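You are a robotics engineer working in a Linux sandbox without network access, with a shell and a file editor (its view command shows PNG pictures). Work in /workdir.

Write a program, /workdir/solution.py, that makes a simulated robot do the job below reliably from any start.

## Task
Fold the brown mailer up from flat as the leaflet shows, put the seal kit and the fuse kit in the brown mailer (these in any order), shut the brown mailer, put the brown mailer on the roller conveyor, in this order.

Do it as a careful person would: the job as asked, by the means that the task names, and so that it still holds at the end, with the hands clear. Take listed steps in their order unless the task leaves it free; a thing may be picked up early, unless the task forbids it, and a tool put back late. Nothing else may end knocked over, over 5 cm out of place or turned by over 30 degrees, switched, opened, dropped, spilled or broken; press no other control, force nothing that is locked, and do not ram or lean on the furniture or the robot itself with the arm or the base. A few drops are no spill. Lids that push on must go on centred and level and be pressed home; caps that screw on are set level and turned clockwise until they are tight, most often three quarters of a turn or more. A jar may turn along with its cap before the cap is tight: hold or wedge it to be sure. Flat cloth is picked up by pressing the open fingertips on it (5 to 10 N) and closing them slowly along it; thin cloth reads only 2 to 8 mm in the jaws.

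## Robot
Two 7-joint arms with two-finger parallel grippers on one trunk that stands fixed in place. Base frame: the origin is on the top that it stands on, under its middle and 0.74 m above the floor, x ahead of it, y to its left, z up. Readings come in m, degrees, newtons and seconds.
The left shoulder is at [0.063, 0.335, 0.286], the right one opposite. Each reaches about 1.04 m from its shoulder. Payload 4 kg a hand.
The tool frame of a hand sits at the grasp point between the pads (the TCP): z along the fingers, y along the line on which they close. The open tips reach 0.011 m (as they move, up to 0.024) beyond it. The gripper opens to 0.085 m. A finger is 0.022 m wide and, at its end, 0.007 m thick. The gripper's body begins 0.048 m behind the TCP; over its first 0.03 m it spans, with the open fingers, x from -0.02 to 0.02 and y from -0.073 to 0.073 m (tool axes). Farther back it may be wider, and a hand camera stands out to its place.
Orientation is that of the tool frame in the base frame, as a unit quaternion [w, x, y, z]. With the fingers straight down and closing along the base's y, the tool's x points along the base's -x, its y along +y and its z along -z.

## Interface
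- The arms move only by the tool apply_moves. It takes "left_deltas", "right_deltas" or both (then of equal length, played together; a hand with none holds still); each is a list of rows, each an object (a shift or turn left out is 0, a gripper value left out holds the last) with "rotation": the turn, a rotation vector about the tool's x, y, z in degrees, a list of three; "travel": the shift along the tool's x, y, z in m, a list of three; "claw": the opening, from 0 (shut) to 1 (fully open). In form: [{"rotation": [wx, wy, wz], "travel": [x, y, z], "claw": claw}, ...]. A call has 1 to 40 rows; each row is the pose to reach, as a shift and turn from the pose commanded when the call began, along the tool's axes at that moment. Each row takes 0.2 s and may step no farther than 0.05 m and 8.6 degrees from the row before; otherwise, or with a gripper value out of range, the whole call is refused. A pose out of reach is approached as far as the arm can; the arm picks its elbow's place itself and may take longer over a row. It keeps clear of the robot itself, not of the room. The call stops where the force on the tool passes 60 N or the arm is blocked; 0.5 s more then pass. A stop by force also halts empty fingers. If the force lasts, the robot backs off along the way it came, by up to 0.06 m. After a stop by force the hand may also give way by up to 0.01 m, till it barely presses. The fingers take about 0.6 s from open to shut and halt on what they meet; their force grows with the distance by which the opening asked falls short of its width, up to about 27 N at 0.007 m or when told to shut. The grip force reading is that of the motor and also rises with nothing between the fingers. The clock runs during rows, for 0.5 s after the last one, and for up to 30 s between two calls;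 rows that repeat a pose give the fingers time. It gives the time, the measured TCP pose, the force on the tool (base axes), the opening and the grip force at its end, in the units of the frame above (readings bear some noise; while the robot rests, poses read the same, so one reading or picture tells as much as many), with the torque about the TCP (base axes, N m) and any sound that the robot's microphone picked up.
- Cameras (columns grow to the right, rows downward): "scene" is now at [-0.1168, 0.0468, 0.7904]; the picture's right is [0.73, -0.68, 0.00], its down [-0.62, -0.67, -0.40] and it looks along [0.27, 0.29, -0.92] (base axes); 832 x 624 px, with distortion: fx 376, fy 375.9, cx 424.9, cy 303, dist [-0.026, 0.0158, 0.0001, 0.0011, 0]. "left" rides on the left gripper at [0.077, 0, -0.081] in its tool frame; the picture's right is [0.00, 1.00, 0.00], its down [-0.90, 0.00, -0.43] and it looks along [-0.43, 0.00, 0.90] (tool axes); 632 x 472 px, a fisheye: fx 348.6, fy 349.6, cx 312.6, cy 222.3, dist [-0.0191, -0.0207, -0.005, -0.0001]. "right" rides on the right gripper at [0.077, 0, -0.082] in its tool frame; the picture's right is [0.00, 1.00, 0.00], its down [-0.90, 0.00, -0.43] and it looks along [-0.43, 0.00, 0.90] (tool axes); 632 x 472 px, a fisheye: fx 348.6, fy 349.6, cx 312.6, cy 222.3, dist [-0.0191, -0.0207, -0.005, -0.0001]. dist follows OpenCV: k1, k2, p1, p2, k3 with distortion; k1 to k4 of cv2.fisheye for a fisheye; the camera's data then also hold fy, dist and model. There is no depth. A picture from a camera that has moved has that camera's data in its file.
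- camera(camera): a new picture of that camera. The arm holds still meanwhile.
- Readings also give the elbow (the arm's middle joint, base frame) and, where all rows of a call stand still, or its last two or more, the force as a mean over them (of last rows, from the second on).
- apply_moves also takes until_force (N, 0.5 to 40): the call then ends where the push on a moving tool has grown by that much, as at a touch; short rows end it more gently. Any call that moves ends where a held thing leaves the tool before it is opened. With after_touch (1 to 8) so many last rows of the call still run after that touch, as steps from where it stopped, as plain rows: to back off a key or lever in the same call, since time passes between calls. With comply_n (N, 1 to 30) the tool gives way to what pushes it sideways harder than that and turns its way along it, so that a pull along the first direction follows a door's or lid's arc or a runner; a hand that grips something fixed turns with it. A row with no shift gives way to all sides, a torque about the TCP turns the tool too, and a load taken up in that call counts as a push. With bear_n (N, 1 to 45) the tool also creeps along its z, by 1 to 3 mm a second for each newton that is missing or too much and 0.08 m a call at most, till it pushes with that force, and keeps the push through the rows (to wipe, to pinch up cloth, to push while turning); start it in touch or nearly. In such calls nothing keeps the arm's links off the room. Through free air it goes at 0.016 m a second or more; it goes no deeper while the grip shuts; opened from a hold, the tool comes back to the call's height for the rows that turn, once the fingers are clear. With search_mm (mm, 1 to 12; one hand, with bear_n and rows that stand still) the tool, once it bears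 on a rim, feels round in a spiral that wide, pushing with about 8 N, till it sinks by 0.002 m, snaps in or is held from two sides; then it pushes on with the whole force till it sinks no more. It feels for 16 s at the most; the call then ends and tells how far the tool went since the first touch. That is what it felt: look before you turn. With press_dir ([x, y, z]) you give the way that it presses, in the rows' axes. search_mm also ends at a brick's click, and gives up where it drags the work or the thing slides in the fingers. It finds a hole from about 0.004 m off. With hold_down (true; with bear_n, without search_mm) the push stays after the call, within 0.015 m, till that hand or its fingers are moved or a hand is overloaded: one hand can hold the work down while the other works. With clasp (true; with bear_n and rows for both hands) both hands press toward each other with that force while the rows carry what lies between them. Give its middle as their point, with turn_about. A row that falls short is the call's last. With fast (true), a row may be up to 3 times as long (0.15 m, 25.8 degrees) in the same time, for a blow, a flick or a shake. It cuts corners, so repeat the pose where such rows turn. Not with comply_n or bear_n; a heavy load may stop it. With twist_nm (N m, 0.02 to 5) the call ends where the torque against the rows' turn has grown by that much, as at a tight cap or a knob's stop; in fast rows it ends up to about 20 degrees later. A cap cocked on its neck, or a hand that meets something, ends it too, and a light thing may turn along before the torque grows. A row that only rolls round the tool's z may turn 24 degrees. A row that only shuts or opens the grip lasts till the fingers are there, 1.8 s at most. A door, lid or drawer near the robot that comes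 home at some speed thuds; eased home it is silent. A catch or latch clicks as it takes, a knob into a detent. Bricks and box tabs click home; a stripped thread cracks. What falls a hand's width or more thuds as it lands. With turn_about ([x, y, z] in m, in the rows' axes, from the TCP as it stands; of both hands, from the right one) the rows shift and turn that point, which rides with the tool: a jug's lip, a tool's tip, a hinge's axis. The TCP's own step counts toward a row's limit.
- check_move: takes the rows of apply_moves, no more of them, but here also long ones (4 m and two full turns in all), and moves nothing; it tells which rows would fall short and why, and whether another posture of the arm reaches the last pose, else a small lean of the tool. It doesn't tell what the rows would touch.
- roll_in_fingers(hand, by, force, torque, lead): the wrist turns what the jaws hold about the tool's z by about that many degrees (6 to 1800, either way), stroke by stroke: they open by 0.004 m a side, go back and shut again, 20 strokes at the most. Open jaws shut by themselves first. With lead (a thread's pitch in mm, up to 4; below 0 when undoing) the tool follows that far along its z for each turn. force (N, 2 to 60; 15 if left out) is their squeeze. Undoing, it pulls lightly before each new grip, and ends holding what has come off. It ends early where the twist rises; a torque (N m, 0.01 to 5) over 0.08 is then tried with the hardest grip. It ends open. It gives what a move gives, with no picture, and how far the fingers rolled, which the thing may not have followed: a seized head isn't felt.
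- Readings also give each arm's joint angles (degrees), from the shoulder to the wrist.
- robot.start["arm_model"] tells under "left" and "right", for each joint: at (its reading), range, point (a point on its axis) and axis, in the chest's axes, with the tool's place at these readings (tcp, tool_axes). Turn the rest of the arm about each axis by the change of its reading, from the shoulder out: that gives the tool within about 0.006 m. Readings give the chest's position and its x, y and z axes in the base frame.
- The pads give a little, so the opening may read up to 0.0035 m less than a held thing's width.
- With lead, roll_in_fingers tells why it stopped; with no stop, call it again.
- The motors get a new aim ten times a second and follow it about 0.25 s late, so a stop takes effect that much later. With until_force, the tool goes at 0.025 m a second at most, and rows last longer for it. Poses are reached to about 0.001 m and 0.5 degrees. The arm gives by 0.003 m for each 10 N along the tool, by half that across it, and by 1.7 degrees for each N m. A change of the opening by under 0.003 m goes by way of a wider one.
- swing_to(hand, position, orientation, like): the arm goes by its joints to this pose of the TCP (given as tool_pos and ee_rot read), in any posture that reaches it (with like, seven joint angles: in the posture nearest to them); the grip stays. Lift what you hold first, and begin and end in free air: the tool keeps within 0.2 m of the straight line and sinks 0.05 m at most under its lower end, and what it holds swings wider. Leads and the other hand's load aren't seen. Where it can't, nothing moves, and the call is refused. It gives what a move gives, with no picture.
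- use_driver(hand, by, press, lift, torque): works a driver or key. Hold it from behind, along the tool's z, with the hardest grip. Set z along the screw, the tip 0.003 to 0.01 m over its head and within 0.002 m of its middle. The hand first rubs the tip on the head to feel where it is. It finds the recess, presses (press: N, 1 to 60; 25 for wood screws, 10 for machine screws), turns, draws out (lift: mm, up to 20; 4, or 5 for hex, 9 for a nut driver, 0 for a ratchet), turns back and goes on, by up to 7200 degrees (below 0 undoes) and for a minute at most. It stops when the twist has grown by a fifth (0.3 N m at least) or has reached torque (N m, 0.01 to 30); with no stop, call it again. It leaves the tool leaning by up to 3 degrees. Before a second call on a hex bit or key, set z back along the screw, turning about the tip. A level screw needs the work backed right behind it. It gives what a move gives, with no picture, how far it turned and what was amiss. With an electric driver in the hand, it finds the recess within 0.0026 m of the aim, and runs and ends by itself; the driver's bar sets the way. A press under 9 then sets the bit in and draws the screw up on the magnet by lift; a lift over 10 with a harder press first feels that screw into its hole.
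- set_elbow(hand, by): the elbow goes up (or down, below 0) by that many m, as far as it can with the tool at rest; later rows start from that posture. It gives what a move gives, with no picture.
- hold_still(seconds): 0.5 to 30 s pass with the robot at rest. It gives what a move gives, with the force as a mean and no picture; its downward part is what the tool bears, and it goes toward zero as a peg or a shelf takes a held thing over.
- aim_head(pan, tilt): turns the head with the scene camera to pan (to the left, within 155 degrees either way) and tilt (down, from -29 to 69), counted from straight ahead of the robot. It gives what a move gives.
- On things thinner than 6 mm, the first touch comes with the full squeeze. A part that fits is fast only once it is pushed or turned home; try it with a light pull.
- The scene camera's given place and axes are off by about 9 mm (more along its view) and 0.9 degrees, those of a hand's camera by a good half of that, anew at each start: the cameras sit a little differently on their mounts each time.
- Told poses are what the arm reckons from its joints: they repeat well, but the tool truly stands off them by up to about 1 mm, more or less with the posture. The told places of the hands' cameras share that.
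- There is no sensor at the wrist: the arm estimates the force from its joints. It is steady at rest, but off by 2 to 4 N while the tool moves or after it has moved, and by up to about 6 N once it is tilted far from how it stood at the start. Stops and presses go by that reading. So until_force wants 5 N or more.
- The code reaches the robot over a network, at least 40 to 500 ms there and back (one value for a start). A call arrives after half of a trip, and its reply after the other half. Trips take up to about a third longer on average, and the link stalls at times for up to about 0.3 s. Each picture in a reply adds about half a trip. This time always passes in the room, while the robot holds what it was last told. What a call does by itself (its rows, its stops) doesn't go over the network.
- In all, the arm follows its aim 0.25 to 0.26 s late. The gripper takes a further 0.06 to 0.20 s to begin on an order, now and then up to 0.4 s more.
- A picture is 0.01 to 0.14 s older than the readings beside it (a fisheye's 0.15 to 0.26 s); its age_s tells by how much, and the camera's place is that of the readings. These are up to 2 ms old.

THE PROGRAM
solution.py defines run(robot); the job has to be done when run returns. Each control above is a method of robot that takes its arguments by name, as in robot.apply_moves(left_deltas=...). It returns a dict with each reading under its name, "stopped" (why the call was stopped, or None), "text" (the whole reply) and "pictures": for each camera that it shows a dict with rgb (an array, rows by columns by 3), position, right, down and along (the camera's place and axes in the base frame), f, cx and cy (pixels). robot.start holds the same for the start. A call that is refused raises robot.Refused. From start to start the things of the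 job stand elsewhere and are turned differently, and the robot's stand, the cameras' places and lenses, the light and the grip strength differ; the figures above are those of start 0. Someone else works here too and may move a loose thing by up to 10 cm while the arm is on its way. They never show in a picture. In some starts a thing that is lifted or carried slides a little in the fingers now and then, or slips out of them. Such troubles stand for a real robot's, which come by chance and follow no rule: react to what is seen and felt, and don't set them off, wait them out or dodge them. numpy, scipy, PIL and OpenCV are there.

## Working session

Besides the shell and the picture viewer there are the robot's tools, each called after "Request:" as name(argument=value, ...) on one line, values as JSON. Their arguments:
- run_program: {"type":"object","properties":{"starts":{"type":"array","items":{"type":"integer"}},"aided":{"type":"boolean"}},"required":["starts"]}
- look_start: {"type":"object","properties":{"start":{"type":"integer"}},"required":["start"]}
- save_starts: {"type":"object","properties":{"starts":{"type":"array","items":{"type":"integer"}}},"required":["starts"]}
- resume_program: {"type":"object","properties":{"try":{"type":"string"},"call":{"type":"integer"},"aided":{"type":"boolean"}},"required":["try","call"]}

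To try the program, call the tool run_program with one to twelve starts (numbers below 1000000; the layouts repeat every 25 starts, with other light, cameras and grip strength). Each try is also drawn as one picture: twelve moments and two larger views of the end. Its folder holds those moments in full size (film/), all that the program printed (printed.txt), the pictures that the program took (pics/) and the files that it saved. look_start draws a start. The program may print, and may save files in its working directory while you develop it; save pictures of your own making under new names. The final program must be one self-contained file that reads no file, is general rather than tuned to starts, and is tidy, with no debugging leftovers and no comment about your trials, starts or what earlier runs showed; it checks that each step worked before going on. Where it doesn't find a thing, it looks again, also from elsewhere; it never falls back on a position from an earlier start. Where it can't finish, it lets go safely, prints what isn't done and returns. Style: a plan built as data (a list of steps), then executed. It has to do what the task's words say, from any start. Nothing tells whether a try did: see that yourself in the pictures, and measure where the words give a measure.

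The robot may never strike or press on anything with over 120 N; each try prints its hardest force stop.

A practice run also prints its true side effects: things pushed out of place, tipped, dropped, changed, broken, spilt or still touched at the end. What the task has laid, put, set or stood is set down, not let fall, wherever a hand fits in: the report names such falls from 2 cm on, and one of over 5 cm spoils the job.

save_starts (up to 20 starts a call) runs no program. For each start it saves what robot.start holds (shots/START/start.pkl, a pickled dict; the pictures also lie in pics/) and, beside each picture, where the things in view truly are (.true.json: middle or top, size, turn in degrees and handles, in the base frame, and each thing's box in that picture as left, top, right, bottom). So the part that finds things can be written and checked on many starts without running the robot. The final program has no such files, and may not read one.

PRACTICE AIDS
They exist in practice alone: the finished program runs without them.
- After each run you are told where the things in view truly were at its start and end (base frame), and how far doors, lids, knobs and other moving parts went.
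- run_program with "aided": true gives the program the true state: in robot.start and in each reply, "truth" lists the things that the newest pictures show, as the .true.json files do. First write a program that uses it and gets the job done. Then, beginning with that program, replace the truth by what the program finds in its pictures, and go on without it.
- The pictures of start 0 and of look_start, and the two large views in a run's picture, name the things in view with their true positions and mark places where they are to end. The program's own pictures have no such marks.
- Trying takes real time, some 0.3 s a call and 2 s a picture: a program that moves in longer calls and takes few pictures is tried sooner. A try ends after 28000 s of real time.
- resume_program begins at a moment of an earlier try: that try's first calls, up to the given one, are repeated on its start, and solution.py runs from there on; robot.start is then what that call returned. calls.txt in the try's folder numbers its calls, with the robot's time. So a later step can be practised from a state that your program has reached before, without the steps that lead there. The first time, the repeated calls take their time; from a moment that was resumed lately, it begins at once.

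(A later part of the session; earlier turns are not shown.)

```bash
cd /workdir; cat s/b_vision.py; cat w/rp.py; cat w/v.py
```

```text
# ---------------------------------------------------------------- pictures

CELL = 0.004
GRID = np.stack(np.meshgrid(np.arange(-0.4, 0.8, CELL), np.arange(-0.9, 0.9, CELL), 0.0, indexing="ij"), axis=-1)[:, :, 0]


def sample(image, pixels):
    pixels = pixels.astype(np.float32)
    return cv2.remap(image, pixels[..., 0], pixels[..., 1], cv2.INTER_LINEAR)


def paint(size, sheets, pixels):
    """A mask of the sheets, whose points lie at these pixels."""
    mask = np.zeros(size, np.uint8)
    for loop in np.split(pixels, np.cumsum([len(sheet.points) for sheet in sheets])[:-1]):
        cv2.fillPoly(mask, [np.int32(np.clip(loop, -2000, 2000) * 8)], 1, shift=3)
    return mask


class View:
    """A picture, balanced so that the table is grey. `mount` is the camera's error: a shift and a turn in its own axes."""

    def __init__(self, camera, picture, grey, mount):
        self.camera, self.picture, self.mount, self.eye = camera, picture, mount, vec(*picture["position"])
        self.rgb = cv2.GaussianBlur(np.float32(picture["rgb"] / grey), (0, 0), 0.6)
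        self.hue, self.saturation, self.value = cv2.split(cv2.cvtColor(self.rgb, cv2.COLOR_RGB2HSV))
        self.clutter = np.zeros_like(self.value)

    def mask(self, colour):
        return np.float32((abs(wrap(self.hue - colour.hue)) < colour.spread) & (self.saturation > colour.saturation) & (self.value > 0.12))

    def project(self, points):
        told = self.picture
        local = (points - self.eye) @ np.column_stack([told["right"], told["down"], told["along"]])
        x, y, z = np.moveaxis((local - self.mount[:3]) @ Rotation.from_rotvec(self.mount[3:]).as_matrix(), -1, 0)
        if told["model"] == "fisheye":
            radius = np.hypot(x, y) + 1e-9
            angle = np.minimum(np.arctan2(radius, z), 1.4)
            scale = angle * np.polyval([*told["dist"][::-1], 1], angle ** 2) / radius
            u, v = x * scale, y * scale
        else:
            k1, k2, p1, p2, k3 = told["dist"]
            a, b = x / np.maximum(z, 0.01), y / np.maximum(z, 0.01)
            square = np.minimum(a * a + b * b, 4)
            scale = np.polyval([k3, k2, k1, 1], square)
            u, v = a * scale + 2 * p1 * a * b + p2 * (square + 2 * a * a), b * scale + 2 * p2 * a * b + p1 * (square + 2 * b * b)
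        return np.stack([told["f"] * u + told["cx"], told["fy"] * v + told["cy"]], axis=-1)

    def from_above(self, image, height=0.0):
        """The image laid flat on the grid."""
        return sample(image, self.project(GRID + height * UP))

    def covered(self, sheets, frame):
        shape = placed(sheets, frame)
        return np.maximum(*(paint(self.value.shape, sheets, self.project(shape.points + face * shape.half)) for face in (1, -1)))

    def hide_posts(self):
        """Counts what lies behind the feet of the robot's posts as clutter."""
        ring, hidden = np.array([(*polar(angle), 0) for angle in range(0, 360, 20)]), np.zeros(self.value.shape, np.uint8)
        for x, y, radius, bottom, top in POSTS:
            points = np.vstack([vec(x, y, z) + radius * ring for z in (bottom, min(top, 0.12))])
            cv2.fillConvexPoly(hidden, cv2.convexHull(np.int32(np.clip(self.project(points), -2000, 2000))), 1)
        self.clutter = np.maximum(self.clutter, hidden)

    def outline(self, sheets, frame, margin=5):
        """The points of a shape that have `margin` free pixels beyond them: their numbers, faces, pixels and normals."""
        shape = placed(sheets, frame)
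        middle = self.project(shape.points)
        along, out, face = (self.project(shape.points + 1e-3 * way) - middle
                            for way in (np.cross(shape.half, shape.outward), shape.outward, shape.half))
        normals = along[:, ::-1] * (1, -1) / (np.linalg.norm(along, axis=1, keepdims=True) + 1e-12)
        normals *= np.sign(np.sum(normals * out, axis=1, keepdims=True))
        faces = np.sign(np.sum(normals * face, axis=1, keepdims=True))
        pixels = self.project(shape.points + faces * shape.half)
        taken = sample(self.covered(sheets, frame) + self.clutter, pixels[:, None] + normals[:, None] * np.linspace(2, margin, 4)[:, None])
        framed = np.all((pixels > margin) & (pixels < np.subtract(self.value.shape[::-1], margin)), axis=1)
        numbers = np.flatnonzero(framed & (taken.max(axis=1) < 0.5))
        return numbers, faces[numbers], pixels[numbers], normals[numbers]

    def matches(self, sheets, frame, colour, reach):
        """The outline's points that have an edge of the colour within `reach` pixels: numbers, faces, edges and normals."""
        numbers, faces, pixels, normals = self.outline(sheets, frame)
        if not len(numbers):
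            return numbers, faces, pixels, normals
        steps = np.arange(-reach - 3, reach + 3.1, 0.5)
        inside = sample(self.mask(colour), pixels[:, None] + normals[:, None] * steps[:, None])
        drop = np.lib.stride_tricks.sliding_window_view(inside, 13, axis=1) @ (np.sign(np.arange(6, -7, -1)) / 6)
        best = np.argmax(drop - 0.3 * abs(steps[6:-6]) / reach, axis=1)
        edges = pixels + normals * steps[6:-6][best, None]
        pure = cv2.cvtColor(np.float32([[[colour.hue, 1, 1]]]), cv2.COLOR_HSV2RGB)[0, 0]
        for _ in range(2):
            tint = sample(self.rgb, edges[:, None] + normals[:, None] * np.linspace(-2.5, 2.5, 11)[:, None]) @ (pure - pure.mean())
            part = np.clip((tint - tint[:, -1:]) / np.maximum(tint[:, :1] - tint[:, -1:], 1e-6), 0, 1)
            edges = edges + normals * (part.sum(axis=1, keepdims=True) - 5.5) / 2
        found = drop[np.arange(len(best)), best] > 0.6
        return numbers[found], faces[found], edges[found], normals[found]

    def agreement(self, sheets, frame, colour):
        """How many points of the outline lie on the colour's edge, and how many amid the colour; the rest are hidden."""
        slack = max(2.5, 0.005 * self.picture["f"] / np.linalg.norm(self.eye - frame.point(0, 0, 0.03)))
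        _, _, pixels, normals = self.outline(sheets, frame, 2 * slack)
        if not len(pixels):
            return 0, 0
        inner, outer = sample(self.mask(colour), pixels[:, None] + normals[:, None] * vec(-slack, slack)[:, None]).T > 0.5
        return np.sum(inner & ~outer), np.sum(outer)

    def search(self, sheets, colour, near, yaws, distance):
        """The frame within `distance` of `near` at which a shape best covers a patch of its colour."""
        seen, found = self.from_above(self.mask(colour) * (self.value > colour.brightness) * (1 - self.clutter)), []
        unseen, too_far = self.from_above(self.clutter), np.hypot(GRID[..., 0] - near.x, GRID[..., 1] - near.y) > distance
        for yaw in yaws:
            rays = placed(sheets, near._replace(yaw=yaw)).points - self.eye
            cells = ((self.eye - rays * self.eye[2] / rays[:, 2:])[:, :2] - (near.x, near.y)) / CELL
            centre = int(abs(cells).max()) + 5
            stamp = paint((2 * centre + 1,) * 2, sheets, cells[:, ::-1] + centre)
            ring = cv2.dilate(stamp, np.ones((9, 9))) - cv2.dilate(stamp, np.ones((3, 3)))
            inside, around = (cv2.filter2D(image, -1, kernel / kernel.sum(), borderType=cv2.BORDER_CONSTANT)
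                              for image, kernel in ((seen + 0.2 * unseen, stamp), (seen, ring)))
            score = inside - 1.5 * around - 9 * too_far
            cell = np.unravel_index(score.argmax(), score.shape)
            found.append((score[cell], Frame(*GRID[cell][:2], yaw)))
        return max(found)[1]

    def rollers(self):
        """How much of a conveyor's top is seen striped like its rollers, at best, and the middle of that top."""
        level, wave = self.from_above(self.value, ROLLER_TOP - 0.008), np.exp(2j * np.pi * GRID[..., 0] / ROLLER_PITCH)
        mean, real, imaginary = (cv2.GaussianBlur(part, (0, 0), 1, sigmaY=7) for part in (level, level * wave.real, level * wave.imag))
        framed = cv2.erode(self.from_above(np.ones_like(self.value), ROLLER_TOP - 0.008), np.ones((15, 1)))
        striped, stamp = framed * (np.hypot(real, imaginary) > 0.09 * mean + 0.02), np.pad(np.ones((107, 47)), 8)
        score = cv2.filter2D(striped, -1, stamp / stamp.sum() - 0.3 * (1 - stamp) / (1 - stamp).sum(), borderType=cv2.BORDER_CONSTANT)
        return score.max(), Frame(*GRID[score > score.max() - 0.02].mean(axis=0))


def fit(model, colour, values, spreads, reaches=(10, 5, 3)):
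    """Adjusts `values`, each held loosely within its spread, till the model's outlines lie on the colour's edges.

    `model` turns the values into a list of views, each with the sheets and the frame that it should show.
    """
    prior, offsets = vec(*values), np.zeros(len(values))
    for reach in reaches:
        matches = [view.matches(sheets, frame, colour, reach) for view, sheets, frame in model(prior + offsets * spreads)]

        def misses(trial):
            gaps = []
            for (view, sheets, frame), (numbers, faces, edges, normals) in zip(model(prior + trial * spreads), matches):
                shape = placed(sheets, frame)
                gaps.append(np.sum((view.project(shape.points[numbers] + faces * shape.half[numbers]) - edges) * normals, axis=1))
            gaps, width = np.concatenate(gaps), reach / 4
            return np.concatenate([np.sign(gaps) * width * np.sqrt(np.log1p((gaps / width) ** 2)), trial])

        offsets = least_squares(misses, offsets, max_nfev=12, xtol=1e-4, ftol=1e-4).x
    return prior + offsets * spreads


# ---------------------------------------------------------------- looking

CAMERAS = ("scene", *HANDS)
WORKPLACE = Frame(0.2, 0, 0)
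ROLLER_PITCH, ROLLER_TOP = 0.031, 0.05


def lookouts(hand, target):
    """The poses, at various turns of the wrist, from which a hand's camera sees the spot from above."""
    def pose(yaw, lean):
        tool = Frame(0, 0, yaw).down(X, lean)
        sight = tool @ vec(-0.2, 0, 1)
        return Pose(target + sight * 0.39 / sight[2] - tool @ vec(0.077, 0, -0.081), tool, 0.0)

    turns = ([p for p in (pose(yaw, lean) for lean in (0, 10, -10, 20, -20)) if leeway(hand, p) > 0.03] for yaw in range(0, 360, 15))
    return [poses[0] for poses in turns if poses]


class Eyes:
    """Finds things in the pictures, and keeps the cameras' mounts and what was last seen of the mailer."""

    def __init__(self, robot, arms):
        self.robot, self.arms = robot, arms
        pictures = {camera: robot.start["pictures"][camera]["rgb"] for camera in CAMERAS}
        self.greys = {camera: np.median(rgb[rgb.min(axis=2) > 60], axis=0) for camera, rgb in pictures.items()}
        self.mounts = {camera: np.zeros(6) for camera in CAMERAS}
        self.box, self.folds, self.kits, self.clutter, self.sittings = None, {}, {}, None, []

    def view(self, camera):
        view = View(camera, self.robot.camera(camera=camera)["pictures"][camera], self.greys[camera], self.mounts[camera])
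        if camera == "scene" and self.clutter is not None:
            view.clutter = self.clutter
        return view

    def views_from(self, hand, poses):
        views = []
        self.arms.rest(OTHER[hand])
        for pose in poses:
            self.arms.travel(hand, pose)
            self.arms.wait(0.5)
            views.append(self.view(hand))
        self.arms.rest(hand)
        return views

    def look_round(self):
        """The head's view and, for as long as more are asked for, the hands' views of one part of the table after another."""
        yield self.view("scene")
        for hand, x, y in (("left", 0.2, -0.15), ("right", 0.2, 0.15), ("left", 0.45, 0.2), ("right", 0.3, -0.35)):
            yield from self.views_from(hand, lookouts(hand, vec(x, y, 0))[:1])

    @staticmethod
    def likeliest(views, box, folds, guesses):
        """The folds, changed by the guess that best explains where there is card; unchanged if the views don't tell."""
        evidence = [(1 - view.clutter) * np.where(view.mask(BROWN), 1, -1.0 * (view.value > 0.5)) for view in views]

        def merit(guess):
            sheets = mailer_sheets({**folds, **guess})
            return sum(np.sum(seen[view.covered(sheets, box) > 0]) for view, seen in zip(views, evidence))

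        best = max(guesses, key=merit)
        return {**folds, **best} if merit(best) > merit({}) + 100 else folds

    def measure_mailer(self, view, box, expected, guesses):
        """The mailer's frame and folds from a rough frame. The creases in `expected` are measured afresh, from the best guess on."""
        folds = {**self.folds, **expected}
        sheets = mailer_sheets(folds)
        box = Frame(*fit(lambda v: [(view, sheets, Frame(*v))], BROWN, box, vec(0.02, 0.02, 8), (10, 5)))
        views = [view, *map(self.view, HANDS)] if expected else []
        for choice in (guesses, *([{crease: angle} for angle in range(-50, 121, 10)] for crease in expected)):
            folds = self.likeliest(views, box, folds, choice)
        values = fit(lambda v: [(view, mailer_sheets(dict(zip(folds, v[3:]))), Frame(*v[:3]))], BROWN, [*box, *folds.values()],
                     vec(0.02, 0.02, 8, *(1.5 if crease in (*expected, "back", "lid") else 0.5 for crease in folds)), (14, 6, 3))
        return Frame(*values[:3]), dict(zip(folds, values[3:]))

    def find_mailer(self, expected=(), guesses=({},)):
        """Looks for the mailer round its last place, then all over the table."""
        expected = dict(expected)
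        sheets, regions = mailer_sheets({**self.folds, **expected}), [(WORKPLACE, range(0, 360, 6), 0.6)]
        if self.box:
            regions.insert(0, (self.box, self.box.yaw + np.arange(-20, 21, 4), 0.13))
        for view in self.look_round():
            for region in regions:
                box, folds = self.measure_mailer(view, view.search(sheets, BROWN, *region), expected, guesses)
                on_edge, amid = view.agreement(mailer_sheets(folds), box, BROWN)
                if on_edge > 70 and amid < (0.3 if self.sittings else 0.8) * on_edge:
                    self.box, self.folds = box, folds
                    return box
        raise Trouble("the mailer is not to be seen")

    def take_stock(self, wanted):
        """Finds the mailer when each of the wanted folds may be as it was, half made or made."""
        before = {crease: self.folds.get(crease, 0) for crease in wanted}
        stages = ((before[crease], 0.6 * angle, angle) for crease, angle in wanted.items())
        self.find_mailer(before, [dict(zip(wanted, angles)) for angles in itertools.product(*stages)])

    def confirm(self, hand):
        """Makes sure, with a hand over the mailer, that nobody has moved it since it was last seen."""
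        sheets = mailer_sheets(self.folds)
        on_edge, amid = np.sum([self.view(camera).agreement(sheets, self.box, BROWN) for camera in ("scene", hand)], axis=0)
        expect(amid < 0.3 * on_edge, "the mailer is not where it was")

    def calibrate(self, count):
        """Finds how the cameras sit, from `count` views of the mailer by each hand, and all such views taken before."""
        box, views = self.find_mailer(), []
        for hand in HANDS:
            choices = itertools.combinations(lookouts(hand, box.point(0, 0.03, 0)), count)
            views += self.views_from(hand, max(choices, default=[], key=lambda poses: (
                np.linalg.norm(turn_between(poses[0].axes, poses[-1].axes)), sum(SIGN[hand] * pose.axes[1, 0] for pose in poses))))
        views.append(self.view("scene"))
        expect(self.find_mailer().near(box, 0.003, 1), "the mailer moved while it was being measured")
        sittings = self.sittings + [(views, mailer_sheets(self.folds), box)]

        def model(values):
            self.mounts = dict(zip(CAMERAS, values[:18].reshape(3, 6)))
            for view in itertools.chain(*(views for views, _, _ in sittings)):
                view.mount = self.mounts[view.camera]
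            return [(view, sheets, Frame(*place)) for (views, sheets, _), place in zip(sittings, values[18:].reshape(-1, 3)) for view in views]

        values = fit(model, BROWN, np.concatenate([*self.mounts.values(), *(box for _, _, box in sittings)]),
                     np.concatenate([np.tile(np.repeat([0.006, 0.012], 3), 3), np.tile([0.03, 0.03, 3], len(sittings))]), (24, 12, 5, 3, 3))
        for view, sheets, place in model(values):
            on_edge, amid = view.agreement(sheets, place, BROWN)
            expect(amid < 0.2 * on_edge, "the cameras do not agree on the mailer")
        self.sittings = [(views, sheets, Frame(*place)) for (views, sheets, _), place in zip(sittings, values[18:].reshape(-1, 3))]
        self.find_mailer()

    def note_clutter(self):
        """Marks whatever else is brown in the head's view, so that it is not taken for the mailer."""
        view = self.view("scene")
        mailer = cv2.dilate(view.covered(mailer_sheets(self.folds), self.box), np.ones((15, 15)))
        self.clutter = cv2.dilate(cv2.morphologyEx(view.mask(BROWN) * (1 - mailer), cv2.MORPH_OPEN, np.ones((5, 5))), np.ones((5, 5)))

    def leaflet_ahead(self):
        """Whether the leaflet's brown drawings stand in front of the robot."""
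        x, y = GRID[..., 0], GRID[..., 1]
        return self.view("scene").from_above(self.clutter)[(abs(x - 0.55) < 0.15) & (abs(y + 0.2) < 0.2)].mean() > 0.08

    @staticmethod
    def kit_in(view, kit, near, distance):
        """The frame of a kit that lies on the table within `distance` of `near`; None if the view shows none."""
        sheets = kit.sheets()
        view.hide_posts()
        rough = view.search(sheets, kit.colour, near, range(0, 180, 10), distance)
        place = Frame(*fit(lambda v: [(view, sheets, Frame(*v))], kit.colour, rough, vec(0.02, 0.02, 10), (12, 5, 3)))
        on_edge, amid = view.agreement(sheets, place, kit.colour)
        return place if on_edge > max(14, len(view.outline(sheets, place)[0]) / 2, 5 * amid) else None

    def slip_of(self, hand, kit, place, base):
        """How far along its length a kit sits from the place and height at which a hand should be holding it."""
        view, sheets = self.view(hand), [sheet.moved(np.eye(3), base * UP) for sheet in kit.sheets()]
        evidence = np.where(view.mask(kit.colour), 1, -0.5 * (view.value > 0.3))
        return max(np.arange(-0.036, 0.037, 0.002), key=lambda slip: np.sum(evidence[view.covered(sheets, place.child(slip, 0)) > 0]))

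    def place_of(self, kit):
        """Where a kit was last seen; it is looked for if it has been handled since."""
        if kit not in self.kits:
            place = next(filter(None, (self.kit_in(view, kit, WORKPLACE, 0.65) for view in self.look_round())), None)
            expect(place, f"the {kit.name} is not to be seen")
            self.kits[kit] = place
        return self.kits[kit]

    def is_packed(self, kit):
        """Whether the head sees a good part of a kit through the top of the open mailer."""
        view = self.view("scene")
        opening = view.covered([Sheet.within(rectangle(0.078, 0.052), 0).moved(np.eye(3), WALL * UP)], self.box)
        return np.sum(view.mask(kit.colour) * opening) > 0.15 * view.covered(kit.sheets(), self.box).sum()

    def find_conveyor(self):
        """Finds the rollers roughly from the head, then exactly from a hand above them."""
        rough = next((place for score, place in (view.rollers() for view in self.look_round()) if score > 0.3), None)
        expect(rough, "the conveyor is not to be seen")
        hand = max(HANDS, key=lambda hand: SIGN[hand] * rough.y)
        for pose in sorted(lookouts(hand, rough.point(0.05, 0, ROLLER_TOP)), key=lambda pose: -SIGN[hand] * pose.axes[1, 0])[:9:3]:
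            score, place = self.views_from(hand, [pose])[0].rollers()
            if score > 0.7:
                return place
        raise Trouble("the conveyor is not to be seen as a whole")

    def is_on_conveyor(self, place):
        """Whether the mailer's lid is seen over this place on the rollers."""
        top = [Sheet.within(rectangle(WING_X, FLOOR_Y), 0).moved(np.eye(3), (ROLLER_TOP + WALL) * UP)]
        return any(np.sum(view.mask(BROWN) * view.covered(top, place)) > 0.6 * max(500, view.covered(top, place).sum())
                   for view in map(self.view, CAMERAS))
"""replay the vision of an unaided run: python3 rp.py RUN  [step:attempt:fails-after-act ...]"""
import pickle,glob,sys
from mock import *
from PIL import Image
def load(png):
    c=json.load(open(png[:-4]+'.json')); c['rgb']=np.array(Image.open(png).convert('RGB')); return c
import mock; S.slide=mock._slide; S.turn_blank=mock._turn
class Rep(Mock):
    def __init__(s,run):
        Mock.__init__(s,F(0,0,0)); fs=sorted(glob.glob(f'/workdir/runs/{run}/pics/*.png'),key=lambda f:int(f.split('/')[-1].split('_')[0]))
        s.start['pictures']={f.split('_')[-1][:-4]:load(f) for f in fs[:3]}; s.fs=fs[3:]; s.k=0
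    def check(s,h): pass
    def aim_head(s,**k): return s.reply()
    def camera(s,camera):
        f=s.fs[s.k]; assert camera in f.split('/')[-1],(f,camera); s.k+=1; return {'pictures':{camera:load(f)}}
    def last(s): return s.fs[s.k-1].split('/')[-1][:-4]
def short(n): return n if isinstance(n,str) else ''.join(w[0] for w in n[0].split())+'+-'[n[1]<0]
def show(m,e): print('   ',m.last(),np.round(e.box,4),' '.join(f'{short(k)}={v:.0f}' for k,v in e.folds.items()))
def begin(run):
    m=Rep(run); arms=S.Arms(m); e=S.Eyes(m,arms); return m,arms,e,S.survey(arms,e)
import sys,json,pickle,glob,time,types,numpy as np,cv2
sys.path.insert(0,'/workdir/w')
from PIL import Image
V=types.ModuleType('V'); exec(''.join(open(f).read() for f in ['/workdir/s/a_core.py','/workdir/s/b_model.py','/workdir/s/b_vision.py']),V.__dict__)
np.set_printoptions(suppress=True,precision=2,linewidth=200)
def load(png):
    c=json.load(open(png[:-4]+'.json')); c['rgb']=np.array(Image.open(png).convert('RGB')); return c
def things(p):
    T=json.load(open(p)) if isinstance(p,str) else p; T=T['things'] if isinstance(T,dict) else T
    return {t['name']:t for t in T}
def grey(p):
    a=p['rgb'].reshape(-1,3); return np.median(a[a.min(1)>60],0)
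def tf(t): return V.Frame(*t['centre'][:2],t['yaw'])
def err(a,b,sym=360): return np.array([1000*(a.x-b.x),1000*(a.y-b.y),(a.yaw-b.yaw+sym/2)%sym-sym/2])
def draw(view,sheets,frame,colour,sc=2,pad=30):
    n,f,px,nm=view.outline(sheets,frame); ok=set(view.matches(sheets,frame,colour,3)[0])
    im=cv2.resize(view.picture['rgb'],None,fx=sc,fy=sc,interpolation=cv2.INTER_CUBIC)
    for p,o in zip(px,n):
        cv2.circle(im,tuple(np.int32(((p+.5)*sc-.5)*4)),3,(0,255,0) if o in ok else (255,0,0),-1,cv2.LINE_AA,2)
    if not len(n): return im
    lo=np.maximum(0,px.min(0)-pad).astype(int)*sc; hi=(px.max(0)+pad).astype(int)*sc
    return im[lo[1]:hi[1],lo[0]:hi[0]]
def sheet(ims,cols,w,h):
    W=np.zeros((h*((len(ims)+cols-1)//cols),w*cols,3),np.uint8)
    for j,im in enumerate(ims):
        k=min(1,w/im.shape[1],h/im.shape[0]); im=cv2.resize(im,None,fx=k,fy=k,interpolation=cv2.INTER_AREA)[:h,:w]
        W[j//cols*h:j//cols*h+im.shape[0],j%cols*w:j%cols*w+im.shape[1]]=im
    Image.fromarray(W).save('/workdir/w/a.png')
Z=np.zeros(6)
F=V.Frame
NAME={'front wall':'front','back wall':'back','lid':'lid','tuck flap':'tuck'}
for sd,w in ((1,'right'),(-1,'left')):
    NAME.update({w+' front ear':('front ear',sd),w+' back ear':('back ear',sd),w+' outer wall':('outer',sd),w+' wall top':('rim',sd),w+' inner wall':('inner',sd),w+' lid wing':('wing',sd)})
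def true_pose(T):
    b=tf(T['brown mailer']); d=np.zeros(2); w=0
    for k in ('front ear','back ear','outer wall','wall top','inner wall','lid wing'):
        a,c=T.get('brown mailer right '+k),T.get('brown mailer left '+k)
        if a and c:
            if k in('front ear','back ear','outer wall','lid wing'): v=np.subtract(a['pivot'],c['pivot'])[:2]; d+=v*np.linalg.norm(v)
            if abs(a['now']-c['now'])<0.3 and (k[0]=='o' or (k[0] in 'wi' and abs(a['centre'][2]-c['centre'][2])<0.001)): v=np.subtract(a['centre'],c['centre'])[:2]; d+=v*np.linalg.norm(v)
    y=np.degrees(np.arctan2(d[1],d[0])) if d.any() else b.yaw
    return b._replace(yaw=b.yaw+np.clip(V.wrap(y-b.yaw),-.5,.5))
def dataset(run):
    S=pickle.load(open(f'/workdir/runs/{run}/shots.pkl','rb')); fs=[f for f in sorted(glob.glob(f'/workdir/runs/{run}/pics/*.png'))]
    if len(fs)>len(S): fs=[f for f in fs if '/000_' not in f][-len(S):]
    folds={n:0.0 for n in NAME.values()}; out=[]; pose=None
    for f,(c,t,cam,tr) in zip(fs,S):
        assert c in f,(f,c); T=things(tr)
        for k,n in NAME.items():
            if 'brown mailer '+k in T: folds[n]=T['brown mailer '+k]['now']
        if 'brown mailer' in T: pose=true_pose(T)
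        out.append(dict(f=f,cam=c,t=t,pose=pose,folds=dict(folds),T=T))
    return out
def greys(s): return {n:grey(p) for n,p in pickle.load(open(f'/workdir/shots/{s}/start.pkl','rb'))['pictures'].items()}

class Bot:
    def __init__(s,n): s.start=pickle.load(open(f'/workdir/shots/{n}/start.pkl','rb')); s.pics=dict(s.start['pictures'])
    def camera(s,camera): return {'pictures':{camera:s.pics[camera]}}
def eyes_for(n):
    e=V.Eyes(Bot(n),None); e.views_from=lambda *a:[]; return e
def best_truth(T):
    b=tf(T['brown mailer']); loc={'tuck flap':(0,0.2432),'lid':(0,0.1648),'right inner wall':(0.182,0),'left inner wall':(-0.182,0),'front wall':(0,-0.0833),'back wall':(0,0.0833),'right outer wall':(0.1177,0),'left outer wall':(-0.1177,0),'right wall top':(0.1507,0),'left wall top':(-0.1507,0)}
    A=[(v,T['brown mailer '+k]['centre'][:2]) for k,v in loc.items() if 'brown mailer '+k in T]
    return F(*V.least_squares(lambda x:np.concatenate([F(*x).point(*v,0)[:2]-c for v,c in A]+[x[:2]-np.array(b[:2])]),b).x) if A else b
def cheat_calibrate(e,T):
    v=e.view('scene'); tb=best_truth(T); sh=V.mailer_sheets({})
    def model(x): v.mount=x; return [(v,sh,tb)]
    e.mounts['scene']=V.fit(model,V.BROWN,Z,V.vec(*[.009]*3,*[.016]*3),(24,12,5,3,3))
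```

```bash
cd /workdir; cat s/d_pack.py; cat s/e_plan.py
```

```text
# ---------------------------------------------------------------- moving the mailer on the table

BLANK_CENTRE, BLANK_GYRATION = vec(0, 0.053, 0), 0.145
DRAG_SPOTS = [(0, -0.04), (0, 0), (0, 0.05), (0, 0.1), (0, 0.16), (0.06, 0.01), (-0.06, 0.01), (0.12, 0), (-0.12, 0)]
FOLLOW = 0.6    # the part of a stroke by which the blank goes along


def wipe(arms, hand, poses, force):
    """Goes through the poses while pressing down, and lifts off."""
    arms.play({hand: arms.rows(hand, poses, step=0.008)}, bear_n=force, press_dir=(arms.aim[hand].axes.T @ -UP).tolist())
    arms.play({hand: arms.rows(hand, [arms.aim[hand].shifted(0.05 * UP)])})


def drag_once(arms, box, shift):
    """Presses on the flat blank, near its middle and well inside the table's edges, and strokes it by `shift`."""
    def stroke(spot, yaw, lean):
        start = box.point(*spot, CARD) - (1 - FOLLOW) / 2 * shift
        return [tip_at(start + part * shift, Frame(0, 0, yaw).down(X, lean), 0) for part in np.linspace(0, 1, 5)]

    def merit(choice):
        hand, spot, yaw, lean = choice
        poses = stroke(spot, yaw, lean)
        room = min(0.035, path_leeway(hand, poses), *(0.18 - abs(pose.tip[0] - 0.08) for pose in poses))
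        return room - np.linalg.norm(spot - BLANK_CENTRE[:2]) / 20 - abs(lean) / 5000

    hand, *choice = max(itertools.product(HANDS, DRAG_SPOTS, range(0, 360, 45), (0, -20, 20)), key=merit)
    start = stroke(*choice)[0]
    arms.travel(hand, start.shifted(0.02 * UP))
    expect(arms.feel(hand, start.shifted(-0.012 * UP)), "the fingers did not meet the blank")
    wipe(arms, hand, [arms.aim[hand], arms.aim[hand].shifted(shift)], 8)


def drag(arms, eyes, stops):
    """Draws the flat blank to each stop in turn; its heading is left as it comes."""
    for stop in stops:
        for _ in range(8):
            need = stop.point(0, 0, 0) - eyes.box.point(0, 0, 0)
            if np.linalg.norm(need) < 0.012:
                break
            drag_once(arms, eyes.box, unit(need) * min(0.19, np.linalg.norm(need) / FOLLOW))
            arms.withdraw()
            eyes.find_mailer()
        else:
            raise Trouble("the blank does not follow the fingers")


# A push on the flat blank turns it about a point beyond its centre, the nearer the longer the push's lever is.
TUCK_EDGE, SIDE_EDGE, EAR_EDGE = (vec(0.072, 0.235, 0), -X), (vec(0.18, -0.05, 0), Y), (vec(-0.134, -0.075, 0), X)


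def turn_blank(arms, eyes, edge, push, yaw):
    """Turns the flat blank anticlockwise to a heading, with a fingertip that slides on the table and pushes on its edge."""
    box = eyes.box
    pivot = BLANK_CENTRE + np.cross(UP, push) * BLANK_GYRATION ** 2 / np.cross(edge - BLANK_CENTRE, push)[2]
    frames = [box.child(*pivot[:2], angle).child(*-pivot[:2]) for angle in np.linspace(0, max(0, wrap(yaw - box.yaw)), 10)]

    def arc(camera, height=0.0):
        spots = [(box, 0.025), *((frame, 0.01) for frame in frames), (frames[-1], 0.02)]
        return [tip_at(frame.point(*edge - off * push) + height * UP, Frame(0, 0, camera).down(X), 0) for frame, off in spots]

    hand, camera = max(itertools.product(HANDS, range(0, 360, 30)), key=lambda choice: path_leeway(choice[0], arc(choice[1])))
    arms.travel(hand, arc(camera, 0.08)[0])
    eyes.confirm(hand)
    arms.sound_table(hand, arms.aim[hand])
    wipe(arms, hand, arc(camera, arms.aim[hand].tip[2]), 6)
    eyes.box = frames[-1]
    arms.withdraw()
    expect(wrap(eyes.find_mailer().yaw - yaw) > -10, "the blank did not turn far enough")


def slide(arms, eyes, stops):
    """Takes the front wall between the fingers of the hand that is best placed and slides the mailer through the stops."""
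    box = eyes.box

    def pinching(grip, frame, z=0.03, claw=0.0):
        _, along, camera, lean = grip
        tool = frame.down(camera * X, lean, -1)
        return tip_at(frame.point(along, -FLOOR_Y - 0.0005, 0.03), tool, claw).backed((z - 0.03) / -tool[2, 2])

    frames = [a.toward(b, t) for a, b in zip([box] + stops, stops) for t in np.linspace(0, 1, 12)]
    grip = max(itertools.product(HANDS, (-0.05, -0.025, 0.025, 0.05), (1, -1), (0, -12, 12)),
               key=lambda g: path_leeway(g[0], [pinching(g, f, claw=0.4) for f in frames]) - abs(g[3]) / 4000)
    hand = grip[0]
    arms.travel(hand, pinching(grip, box, 0.09, 0.4))
    eyes.confirm(hand)
    expect(not arms.feel(hand, pinching(grip, box, claw=0.4), 10, 0.005), "the fingers came down on the front wall")
    arms.move(hand, pinching(grip, box), pause=3)
    expect(0.001 < arms.width(hand) < 0.005, "the front wall is not between the fingers")
    arms.move(hand, *[pinching(grip, f) for f in frames], step=0.012, twist=4)
    arms.move(hand, pinching(grip, stops[-1], claw=0.4), pause=2)
    arms.move(hand, pinching(grip, stops[-1], 0.11, 0.4))
    eyes.box = stops[-1]
    arms.withdraw()
    expect(eyes.find_mailer().near(stops[-1], 0.012, 5), "the mailer did not slide to its place")


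def bring(arms, eyes, way):
    """Takes the mailer along what is left of a way, unless it stands at the end of it."""
    end, flat = way[-1], eyes.folds.get("front", 0) < 70

    def remoteness(frame):
        return np.hypot(frame.x - end.x, frame.y - end.y) + (0 if flat else 0.0025 * abs(wrap(frame.yaw - end.yaw)))

    if remoteness(eyes.box) > 0.016 and eyes.folds.get("lid", 0) < 20:
        (drag if flat else slide)(arms, eyes, [stop for stop in way if remoteness(stop) < remoteness(eyes.box)])


# ---------------------------------------------------------------- the kits

class Transfer(NamedTuple):
    """A way to move a kit, held across its width with the camera toward its x."""
    hand: str
    shift: float    # of the grip, along the kit
    lean: float     # of the hand, along the kit
    tilt: float     # of the hand, across the kit
    start: Frame
    end: Frame

    def pose(self, place, base, gap):
        """The hand's pose for a kit whose underside is at the height `base`."""
        height = base + 0.007 + FINGER_HALF_WIDTH * 0.6 * abs(np.sin(np.radians(self.lean)))
        return tip_at(place.point(self.shift, 0, height), place.down(X, self.lean, self.tilt), gap / OPENING)


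class Errand(NamedTuple):
    """Where a kit is to go: onto what height, how high up and over which spot, and in which holds it may be taken."""
    kit: Kit
    target: Frame
    base: float
    height: float
    via: tuple
    holds: list

    def path(self, way, gap):
        """The poses that lift the kit, carry it over and lower it to just above its target."""
        middle = way.start.toward(way.end, 0.5)
        middle = Frame(*self.via, middle.yaw) if self.via else middle
        over = [a.toward(b, t) for a, b in ((way.start, middle), (middle, way.end)) for t in np.linspace(0, 1, 4)]
        return [way.pose(way.start, 0, gap), *(way.pose(place, self.height, gap) for place in over), way.pose(way.end, self.base + 0.012, gap)]

    def room(self, way):
        wide = self.kit.width + 0.02
        room = min(leeway(way.hand, way.pose(way.start, up, wide)) for up in (0, 0.03, 0.06, 0.1))
        if room < -0.005:
            return room - 1
        return min(room, path_leeway(way.hand, [*self.path(way, wide), way.pose(way.end, self.base + 0.1, wide)]))

    def best_way(self, place):
        """The way to take the kit from this place that leaves enough room and is least awkward."""
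        def merit(way):
            awkward = abs(way.shift) / 4 + abs(way.lean) / 5000 + abs(way.tilt) / 1000 + abs(wrap(way.start.yaw - way.end.yaw)) / 1e5
            return 3 * min(0.018, self.room(way)) - awkward

        return max((Transfer(hand, *held, place.child(0, 0, first), self.target.child(0, 0, last))
                    for hand, held, first, last in itertools.product(HANDS, self.holds, (0, 180), (0, 180))), key=merit)


def hover_over_kit(arms, eyes, errand):
    """Brings an open hand over the kit, wherever it lies by now; returns the way to move it from there."""
    kit, place = errand.kit, eyes.place_of(errand.kit)
    del eyes.kits[kit]
    for _ in range(3):
        way = errand.best_way(place)
        expect(errand.room(way) > -0.005, f"the {kit.name} is out of reach")
        arms.rest(OTHER[way.hand], 75)
        arms.travel(way.hand, way.pose(way.start, 0.1, kit.width + 0.02))
        arms.wait(0.5)
        expect(place := eyes.kit_in(eyes.view(way.hand), kit, way.start, 0.13), f"the {kit.name} is not where it was")
        place = place._replace(yaw=way.start.yaw + wrap(2 * (place.yaw - way.start.yaw)) / 2)
        if place.near(way.start, 0.015, 10):
            return way._replace(start=place)
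        arms.rest(way.hand)
    raise Trouble(f"the {kit.name} does not keep its place")


def move_kit(arms, eyes, errand):
    """Picks a kit up from the table and sets it down at its target, allowing for how it sits in the fingers."""
    kit, way = errand.kit, hover_over_kit(arms, eyes, errand)
    hand, wide = way.hand, kit.width + 0.02

    def carry(*poses):
        stopped = arms.play({hand: arms.rows(hand, [pose.opened(0) for pose in poses], step=0.018)})
        expect(not stopped and arms.width(hand) > kit.width / 2, f"the {kit.name} did not get there: {stopped}")

    grasp, *over, _ = errand.path(way, kit.width)
    arms.move(hand, way.pose(way.start, 0.03, wide))
    expect(not arms.feel(hand, way.pose(way.start, 0, wide), 8, 0.004), f"the fingers came down on the {kit.name}")
    arms.move(hand, grasp.opened(0), pause=2)
    expect(abs(arms.width(hand) - kit.width) < 0.006, f"the {kit.name} is not between the fingers")
    carry(*over, over[-1])
    way = way._replace(shift=way.shift - eyes.slip_of(hand, kit, way.end, errand.height))
    carry(*errand.path(way, kit.width)[-2:])
    arms.feel(hand, arms.aim[hand].shifted(-0.018 * UP), 5)
    loose = arms.aim[hand].shifted(0.001 * UP).opened((kit.width + 0.005) / OPENING)
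    arms.move(hand, loose, pause=3)
    arms.move(hand, loose.shifted(0.1 * UP), step=0.015)
    return hand


def beside_mast(place):
    return place.x < 0.06 and abs(place.y) < 0.25


def park_kit(arms, eyes, kit, spot, via):
    """Puts a kit down out of the way of the folding; one that lies beside the mast is first drawn clear of it."""
    holds = list(itertools.product((0, -0.02, 0.02, -0.03, 0.03), (0, -14, 14, -28, 28, -38, 38, -48, 48), (0, -8, 8)))
    place = eyes.place_of(kit)
    for target, over in [(place._replace(x=0.17), ()), (spot, via)] if beside_mast(place) else [(spot, via)]:
        hand = move_kit(arms, eyes, Errand(kit, target, 0, 0.03, over, holds))
        arms.wait(0.5)
        expect(place := eyes.kit_in(eyes.view(hand), kit, target, 0.03), f"the {kit.name} does not lie where it was put")
        eyes.kits[kit] = place


def pack_kit(arms, eyes, kit, spot, yaw, base):
    """Lays a kit in the middle of the open mailer. One that an upright hand cannot fetch is first put back on its spot."""
    if eyes.is_packed(kit):
        return
    via = min((eyes.box.child(0.2 * side, 0) for side in (1, -1)), key=lambda end: np.hypot(end.x - spot.x, end.y - spot.y))
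    errand = Errand(kit, eyes.box.child(0, 0.001, yaw), base, 0.085, via[:2], [(0, 0, 0)])
    if errand.room(errand.best_way(eyes.place_of(kit))) < 0.002:
        park_kit(arms, eyes, kit, spot, ())
    move_kit(arms, eyes, errand)
    arms.withdraw()
    expect(eyes.is_packed(kit), f"the {kit.name} is not seen in the mailer")


# ---------------------------------------------------------------- carrying the mailer

class Clasp(NamedTuple):
    """The shut mailer between the two hands: its place, the height of its floor, and how far each hand presses in."""
    place: Frame
    base: float
    squeeze: float

    def toward(self, other, part):
        return Clasp(self.place.toward(other.place, part), *(a + part * (b - a) for a, b in zip(self[1:], other[1:])))

    def pose(self, hand, far_hand):
        """The pose of a hand against its end; the hand that is farther from the conveyor leans far out."""
        box, side = self.place, -SIGN[hand]
        tool = turn(box.way(-1, 0, 0), 28) @ box.down(-side * X, side * (42 if hand == far_hand else 6))
        return tip_at(box.point(side * (FLOOR_X + CARD / 2 - self.squeeze), 0, self.base + 0.034), tool, 0.55, FINGER_HALF_WIDTH)


def carry_to_conveyor(arms, eyes, conveyor, via):
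    """Clasps the mailer by its ends, lifts it round the arm's foot by way of two spots and sets it down on the rollers."""
    box, goal, tight = eyes.box, Frame(min(conveyor.x + 0.14, 0.18), conveyor.y, -90), 0.006
    far_hand = "right" if conveyor.y > 0 else "left"

    def go(*stops, step=0.015, **options):
        clasps = []
        for a, b in zip(stops, stops[1:]):
            length = np.linalg.norm([a.place.x - b.place.x, a.place.y - b.place.y, a.base - b.base, wrap(a.place.yaw - b.place.yaw) / 200])
            count = int(length / step + abs(a.squeeze - b.squeeze) / 0.002) + 1
            clasps += [a.toward(b, part) for part in np.arange(1, count + 1) / count]
        return arms.play({hand: [clasp.pose(hand, far_hand) for clasp in clasps] for hand in HANDS}, **options)

    def shift(shifts, **options):
        return arms.play({hand: arms.rows(hand, [arms.aim[hand].shifted(shifts[hand])], 0.003) for hand in HANDS}, **options)

    def held():
        barely = [Clasp(box, 0, 0.6 * tight).pose(hand, far_hand).p for hand in HANDS]
        return np.linalg.norm(arms.measured("left").p - arms.measured("right").p) > np.linalg.norm(barely[0] - barely[1])

    expect(all(leeway(hand, Clasp(box, 0, -0.02).pose(hand, far_hand)) > 0 for hand in HANDS), "the mailer is out of reach")
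    for hand in HANDS:
        arms.travel(hand, Clasp(box, 0.08, -0.02).pose(hand, far_hand))
    eyes.confirm(far_hand)
    expect(not go(Clasp(box, 0.08, -0.02), Clasp(box, 0, -0.02), step=0.005, until_force=10), "a hand came down on the mailer")
    eyes.confirm(far_hand)
    try:
        go(Clasp(box, 0, -0.02), Clasp(box, 0, tight), Clasp(box, 0, tight), Clasp(box, 0.015, tight), step=0.005)
        expect(held(), "the mailer is not between the hands")
        stopped = go(Clasp(box, 0.015, tight), Clasp(box, 0.18, tight), *(Clasp(Frame(*spot, goal.yaw), 0.2, tight) for spot in via),
                     Clasp(goal._replace(x=max(goal.x, 0.2)), 0.16, tight), Clasp(goal, 0.1, tight), Clasp(goal, ROLLER_TOP + 0.025, tight))
        expect(not stopped and held(), f"the mailer did not get to the conveyor: {stopped}")
    finally:
        if held():
            depth = min(arms.aim[hand].tip[2] for hand in HANDS) - 0.025
            shift({hand: -depth * UP for hand in HANDS}, until_force=6)
        shift({hand: 0.025 * SIGN[hand] * Y for hand in HANDS})
    arms.play({hand: arms.rows(hand, [arms.aim[hand].shifted(0.1 * UP)]) for hand in HANDS})
    arms.withdraw()
    expect(eyes.is_on_conveyor(goal), "the mailer is not seen on the conveyor")


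# ---------------------------------------------------------------- the plan

class Bench(NamedTuple):
    """Where the work is done. A way is a list of frames to slide the mailer through; it is worked on at the last one."""
    parking: list       # where the kits wait, the farther spot first
    parking_via: tuple  # the spot they are carried over on the way there, if any
    turning: list       # edge and push, heading to be reached, way
    front: tuple        # hand, way
    back: tuple         # hand, way
    ears: list          # hand, side, way
    sides: list         # hand, side, way
    tuck: tuple         # hand, side, way
    wings: list         # hand, side, way
    packing: list       # way
    shutting: tuple     # hand, side, way
    carrying: list      # the spots that the shut mailer is carried over


TURNED_LEFT, TURNED_RIGHT, SQUARE = Frame(0.19, 0, -46), Frame(0.19, 0, -134), Frame(0.2, 0, -90)

OPEN_BENCH = Bench(
    parking=[Frame(0.215, -0.347, 0), Frame(0.2, -0.265, 0)], parking_via=(), turning=[],
    front=("left", [Frame(0.215, 0.14, 90)]), back=("left", [Frame(0.215, 0.03, 20), Frame(0.208, 0.005, -30), TURNED_LEFT]),
    ears=[("right", 1, [TURNED_LEFT]), ("left", -1, [SQUARE, TURNED_RIGHT])],
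    sides=[("left", -1, [TURNED_RIGHT]), ("right", 1, [SQUARE, TURNED_LEFT])],
    tuck=("right", -1, [SQUARE]), wings=[("right", 1, [SQUARE]), ("left", -1, [SQUARE])],
    packing=[SQUARE], shutting=("left", 1, [SQUARE]), carrying=[(0.29, 0.12), (0.3, 0.4)])

LEAFLET_BENCH = Bench(
    parking=[Frame(0.58, 0.325, 90), Frame(0.58, 0.2, 90)], parking_via=(0.3, 0.2),
    turning=[(TUCK_EDGE, -25, [Frame(0.04, -0.07, -90), Frame(0.04, 0.03, -90)]), (SIDE_EDGE, 45, [Frame(0.02, 0.06, -25)]),
             (EAR_EDGE, 96, [Frame(0.175, 0.125, 45)])],
    front=("left", [Frame(0.212, 0.195, 96)]), back=("left", [Frame(0.21, 0.25, 60), Frame(0.255, 0.262, -30)]),
    ears=[("left", 1, [Frame(0.315, 0.295, 65)]), ("left", -1, [Frame(0.3, 0.325, 115), Frame(0.28, 0.3, 170), Frame(0.31, 0.235, -135)])],
    sides=[("left", -1, [Frame(0.31, 0.235, -135)]), ("right", 1, [Frame(0.28, 0.21, -115), Frame(0.283, 0.16, -95)])],
    tuck=("right", -1, [Frame(0.188, 0.133, -90)]),
    wings=[("left", -1, [Frame(0.188, 0.133, -90)]), ("left", 1, [Frame(0.285, 0.195, 45)])],
    packing=[Frame(0.285, 0.195, 45)], shutting=("left", 1, [Frame(0.23, 0.12, -40), Frame(0.23, 0.06, -90)]),
    carrying=[(0.29, -0.12), (0.3, -0.4)])


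class Step(NamedTuple):
    """What is to be done, along which way the mailer is brought first, and the folds that it must show afterwards.

    A fold below zero is one that bends back in passing: it is measured, but not asked for.
    """
    says: str
    act: Callable
    args: tuple
    way: list = []
    folds: dict = {}
    slack: float = 18


def make_plan(bench, kits, conveyor):
    """The steps of the job, in the leaflet's order."""
    def both_ears(wall, angle):
        return {(wall + " ear", side): angle for side in (1, -1)}

    def parking_order(kit):
        return beside_mast(kits[kit]), np.hypot(kits[kit].x - bench.parking[0].x, kits[kit].y - bench.parking[0].y)

    spots = dict(zip(sorted(kits, key=parking_order), bench.parking))
    return [
        *(Step(f"put the {kit.name} aside", park_kit, (kit, spot, bench.parking_via)) for kit, spot in spots.items()),
        *(Step("turn the blank", turn_blank, (*edge, yaw), way) for edge, yaw, way in bench.turning),
        Step("raise the front wall", raise_front_wall, bench.front[:1], bench.front[1], {"front": 92, **both_ears("front", -28)}),
        Step("measure the mailer from all sides", lambda arms, eyes: eyes.calibrate(1), (), bench.back[1]),
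        Step("raise the back wall", raise_back_wall, bench.back[:1], bench.back[1], {"back": 90, "lid": -41, **both_ears("back", -40)}),
        *(Step("fold in the ears of one end", fold_ears, (hand, side), way, {("front ear", side): 86, ("back ear", side): 86})
          for hand, side, way in bench.ears),
        *(Step("roll in the wall of one end", fold_side, (hand, side), way, {("outer", side): 90, ("rim", side): 88, ("inner", side): 91})
          for hand, side, way in bench.sides),
        Step("bend the tuck flap", crease_tuck, bench.tuck[:2], bench.tuck[2], {"tuck": 74}),
        *(Step("bend a wing of the lid", crease_wing, (hand, side), way, {("wing", side): 94}) for hand, side, way in bench.wings),
        Step("put the fuse kit in the mailer", pack_kit, (FUSE_KIT, spots[FUSE_KIT], 90, CARD), bench.packing),
        Step("put the seal kit in the mailer", pack_kit, (SEAL_KIT, spots[SEAL_KIT], 0, CARD + KIT_HEIGHT), bench.packing),
        Step("shut the mailer", shut_lid, bench.shutting[:2], bench.shutting[2], {"lid": 90, "tuck": 89, "back": 91}, 7),
        Step("put the mailer on the conveyor", carry_to_conveyor, (conveyor, bench.carrying))]


def survey(arms, eyes):
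    """Looks the table over and makes the plan."""
    arms.note(arms.robot.aim_head(pan=0, tilt=66))
    arms.withdraw()
    eyes.calibrate(2)
    eyes.note_clutter()
    kits = {kit: eyes.place_of(kit) for kit in (FUSE_KIT, SEAL_KIT)}
    return make_plan(LEAFLET_BENCH if eyes.leaflet_ahead() else OPEN_BENCH, kits, eyes.find_conveyor())


def perform(arms, eyes, step, again):
    """Does one step and checks the folds that it should leave."""
    if again:
        eyes.take_stock(step.folds)
    elif step.way or step.folds:
        eyes.find_mailer()
    if step.way:
        bring(arms, eyes, step.way)
    step.act(arms, eyes, *step.args)
    arms.withdraw()
    if step.folds:
        eyes.find_mailer(step.folds)
        wrong = [crease for crease, angle in step.folds.items() if angle > 0 and abs(eyes.folds[crease] - angle) > step.slack]
        expect(not wrong, f"these folds are not as they should be: {wrong}")


def persist(arms, what, action):
    """Tries an action up to four times, drawing the hands back after each failure."""
    for attempt in range(4):
        try:
            return action(attempt > 0)
        except (Trouble, arms.robot.Refused) as trouble:
            print(f"Could not {what}: {trouble}.")
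            arms.withdraw(broken_off=True)
    raise Trouble(f"could not {what}")


def run(robot):
    arms = Arms(robot)
    eyes, plan = Eyes(robot, arms), []
    try:
        plan = persist(arms, "look the table over", lambda again: survey(arms, eyes))
        while plan:
            arms.sounds = ""
            persist(arms, plan[0].says, lambda again: perform(arms, eyes, plan[0], again))
            plan.pop(0)
        print("The mailer is folded, packed, shut and on the conveyor.")
    except (Trouble, robot.Refused) as trouble:
        print(f"Stopped: {trouble}. Not done: {'; '.join(step.says for step in plan) or 'the whole job'}.")
```

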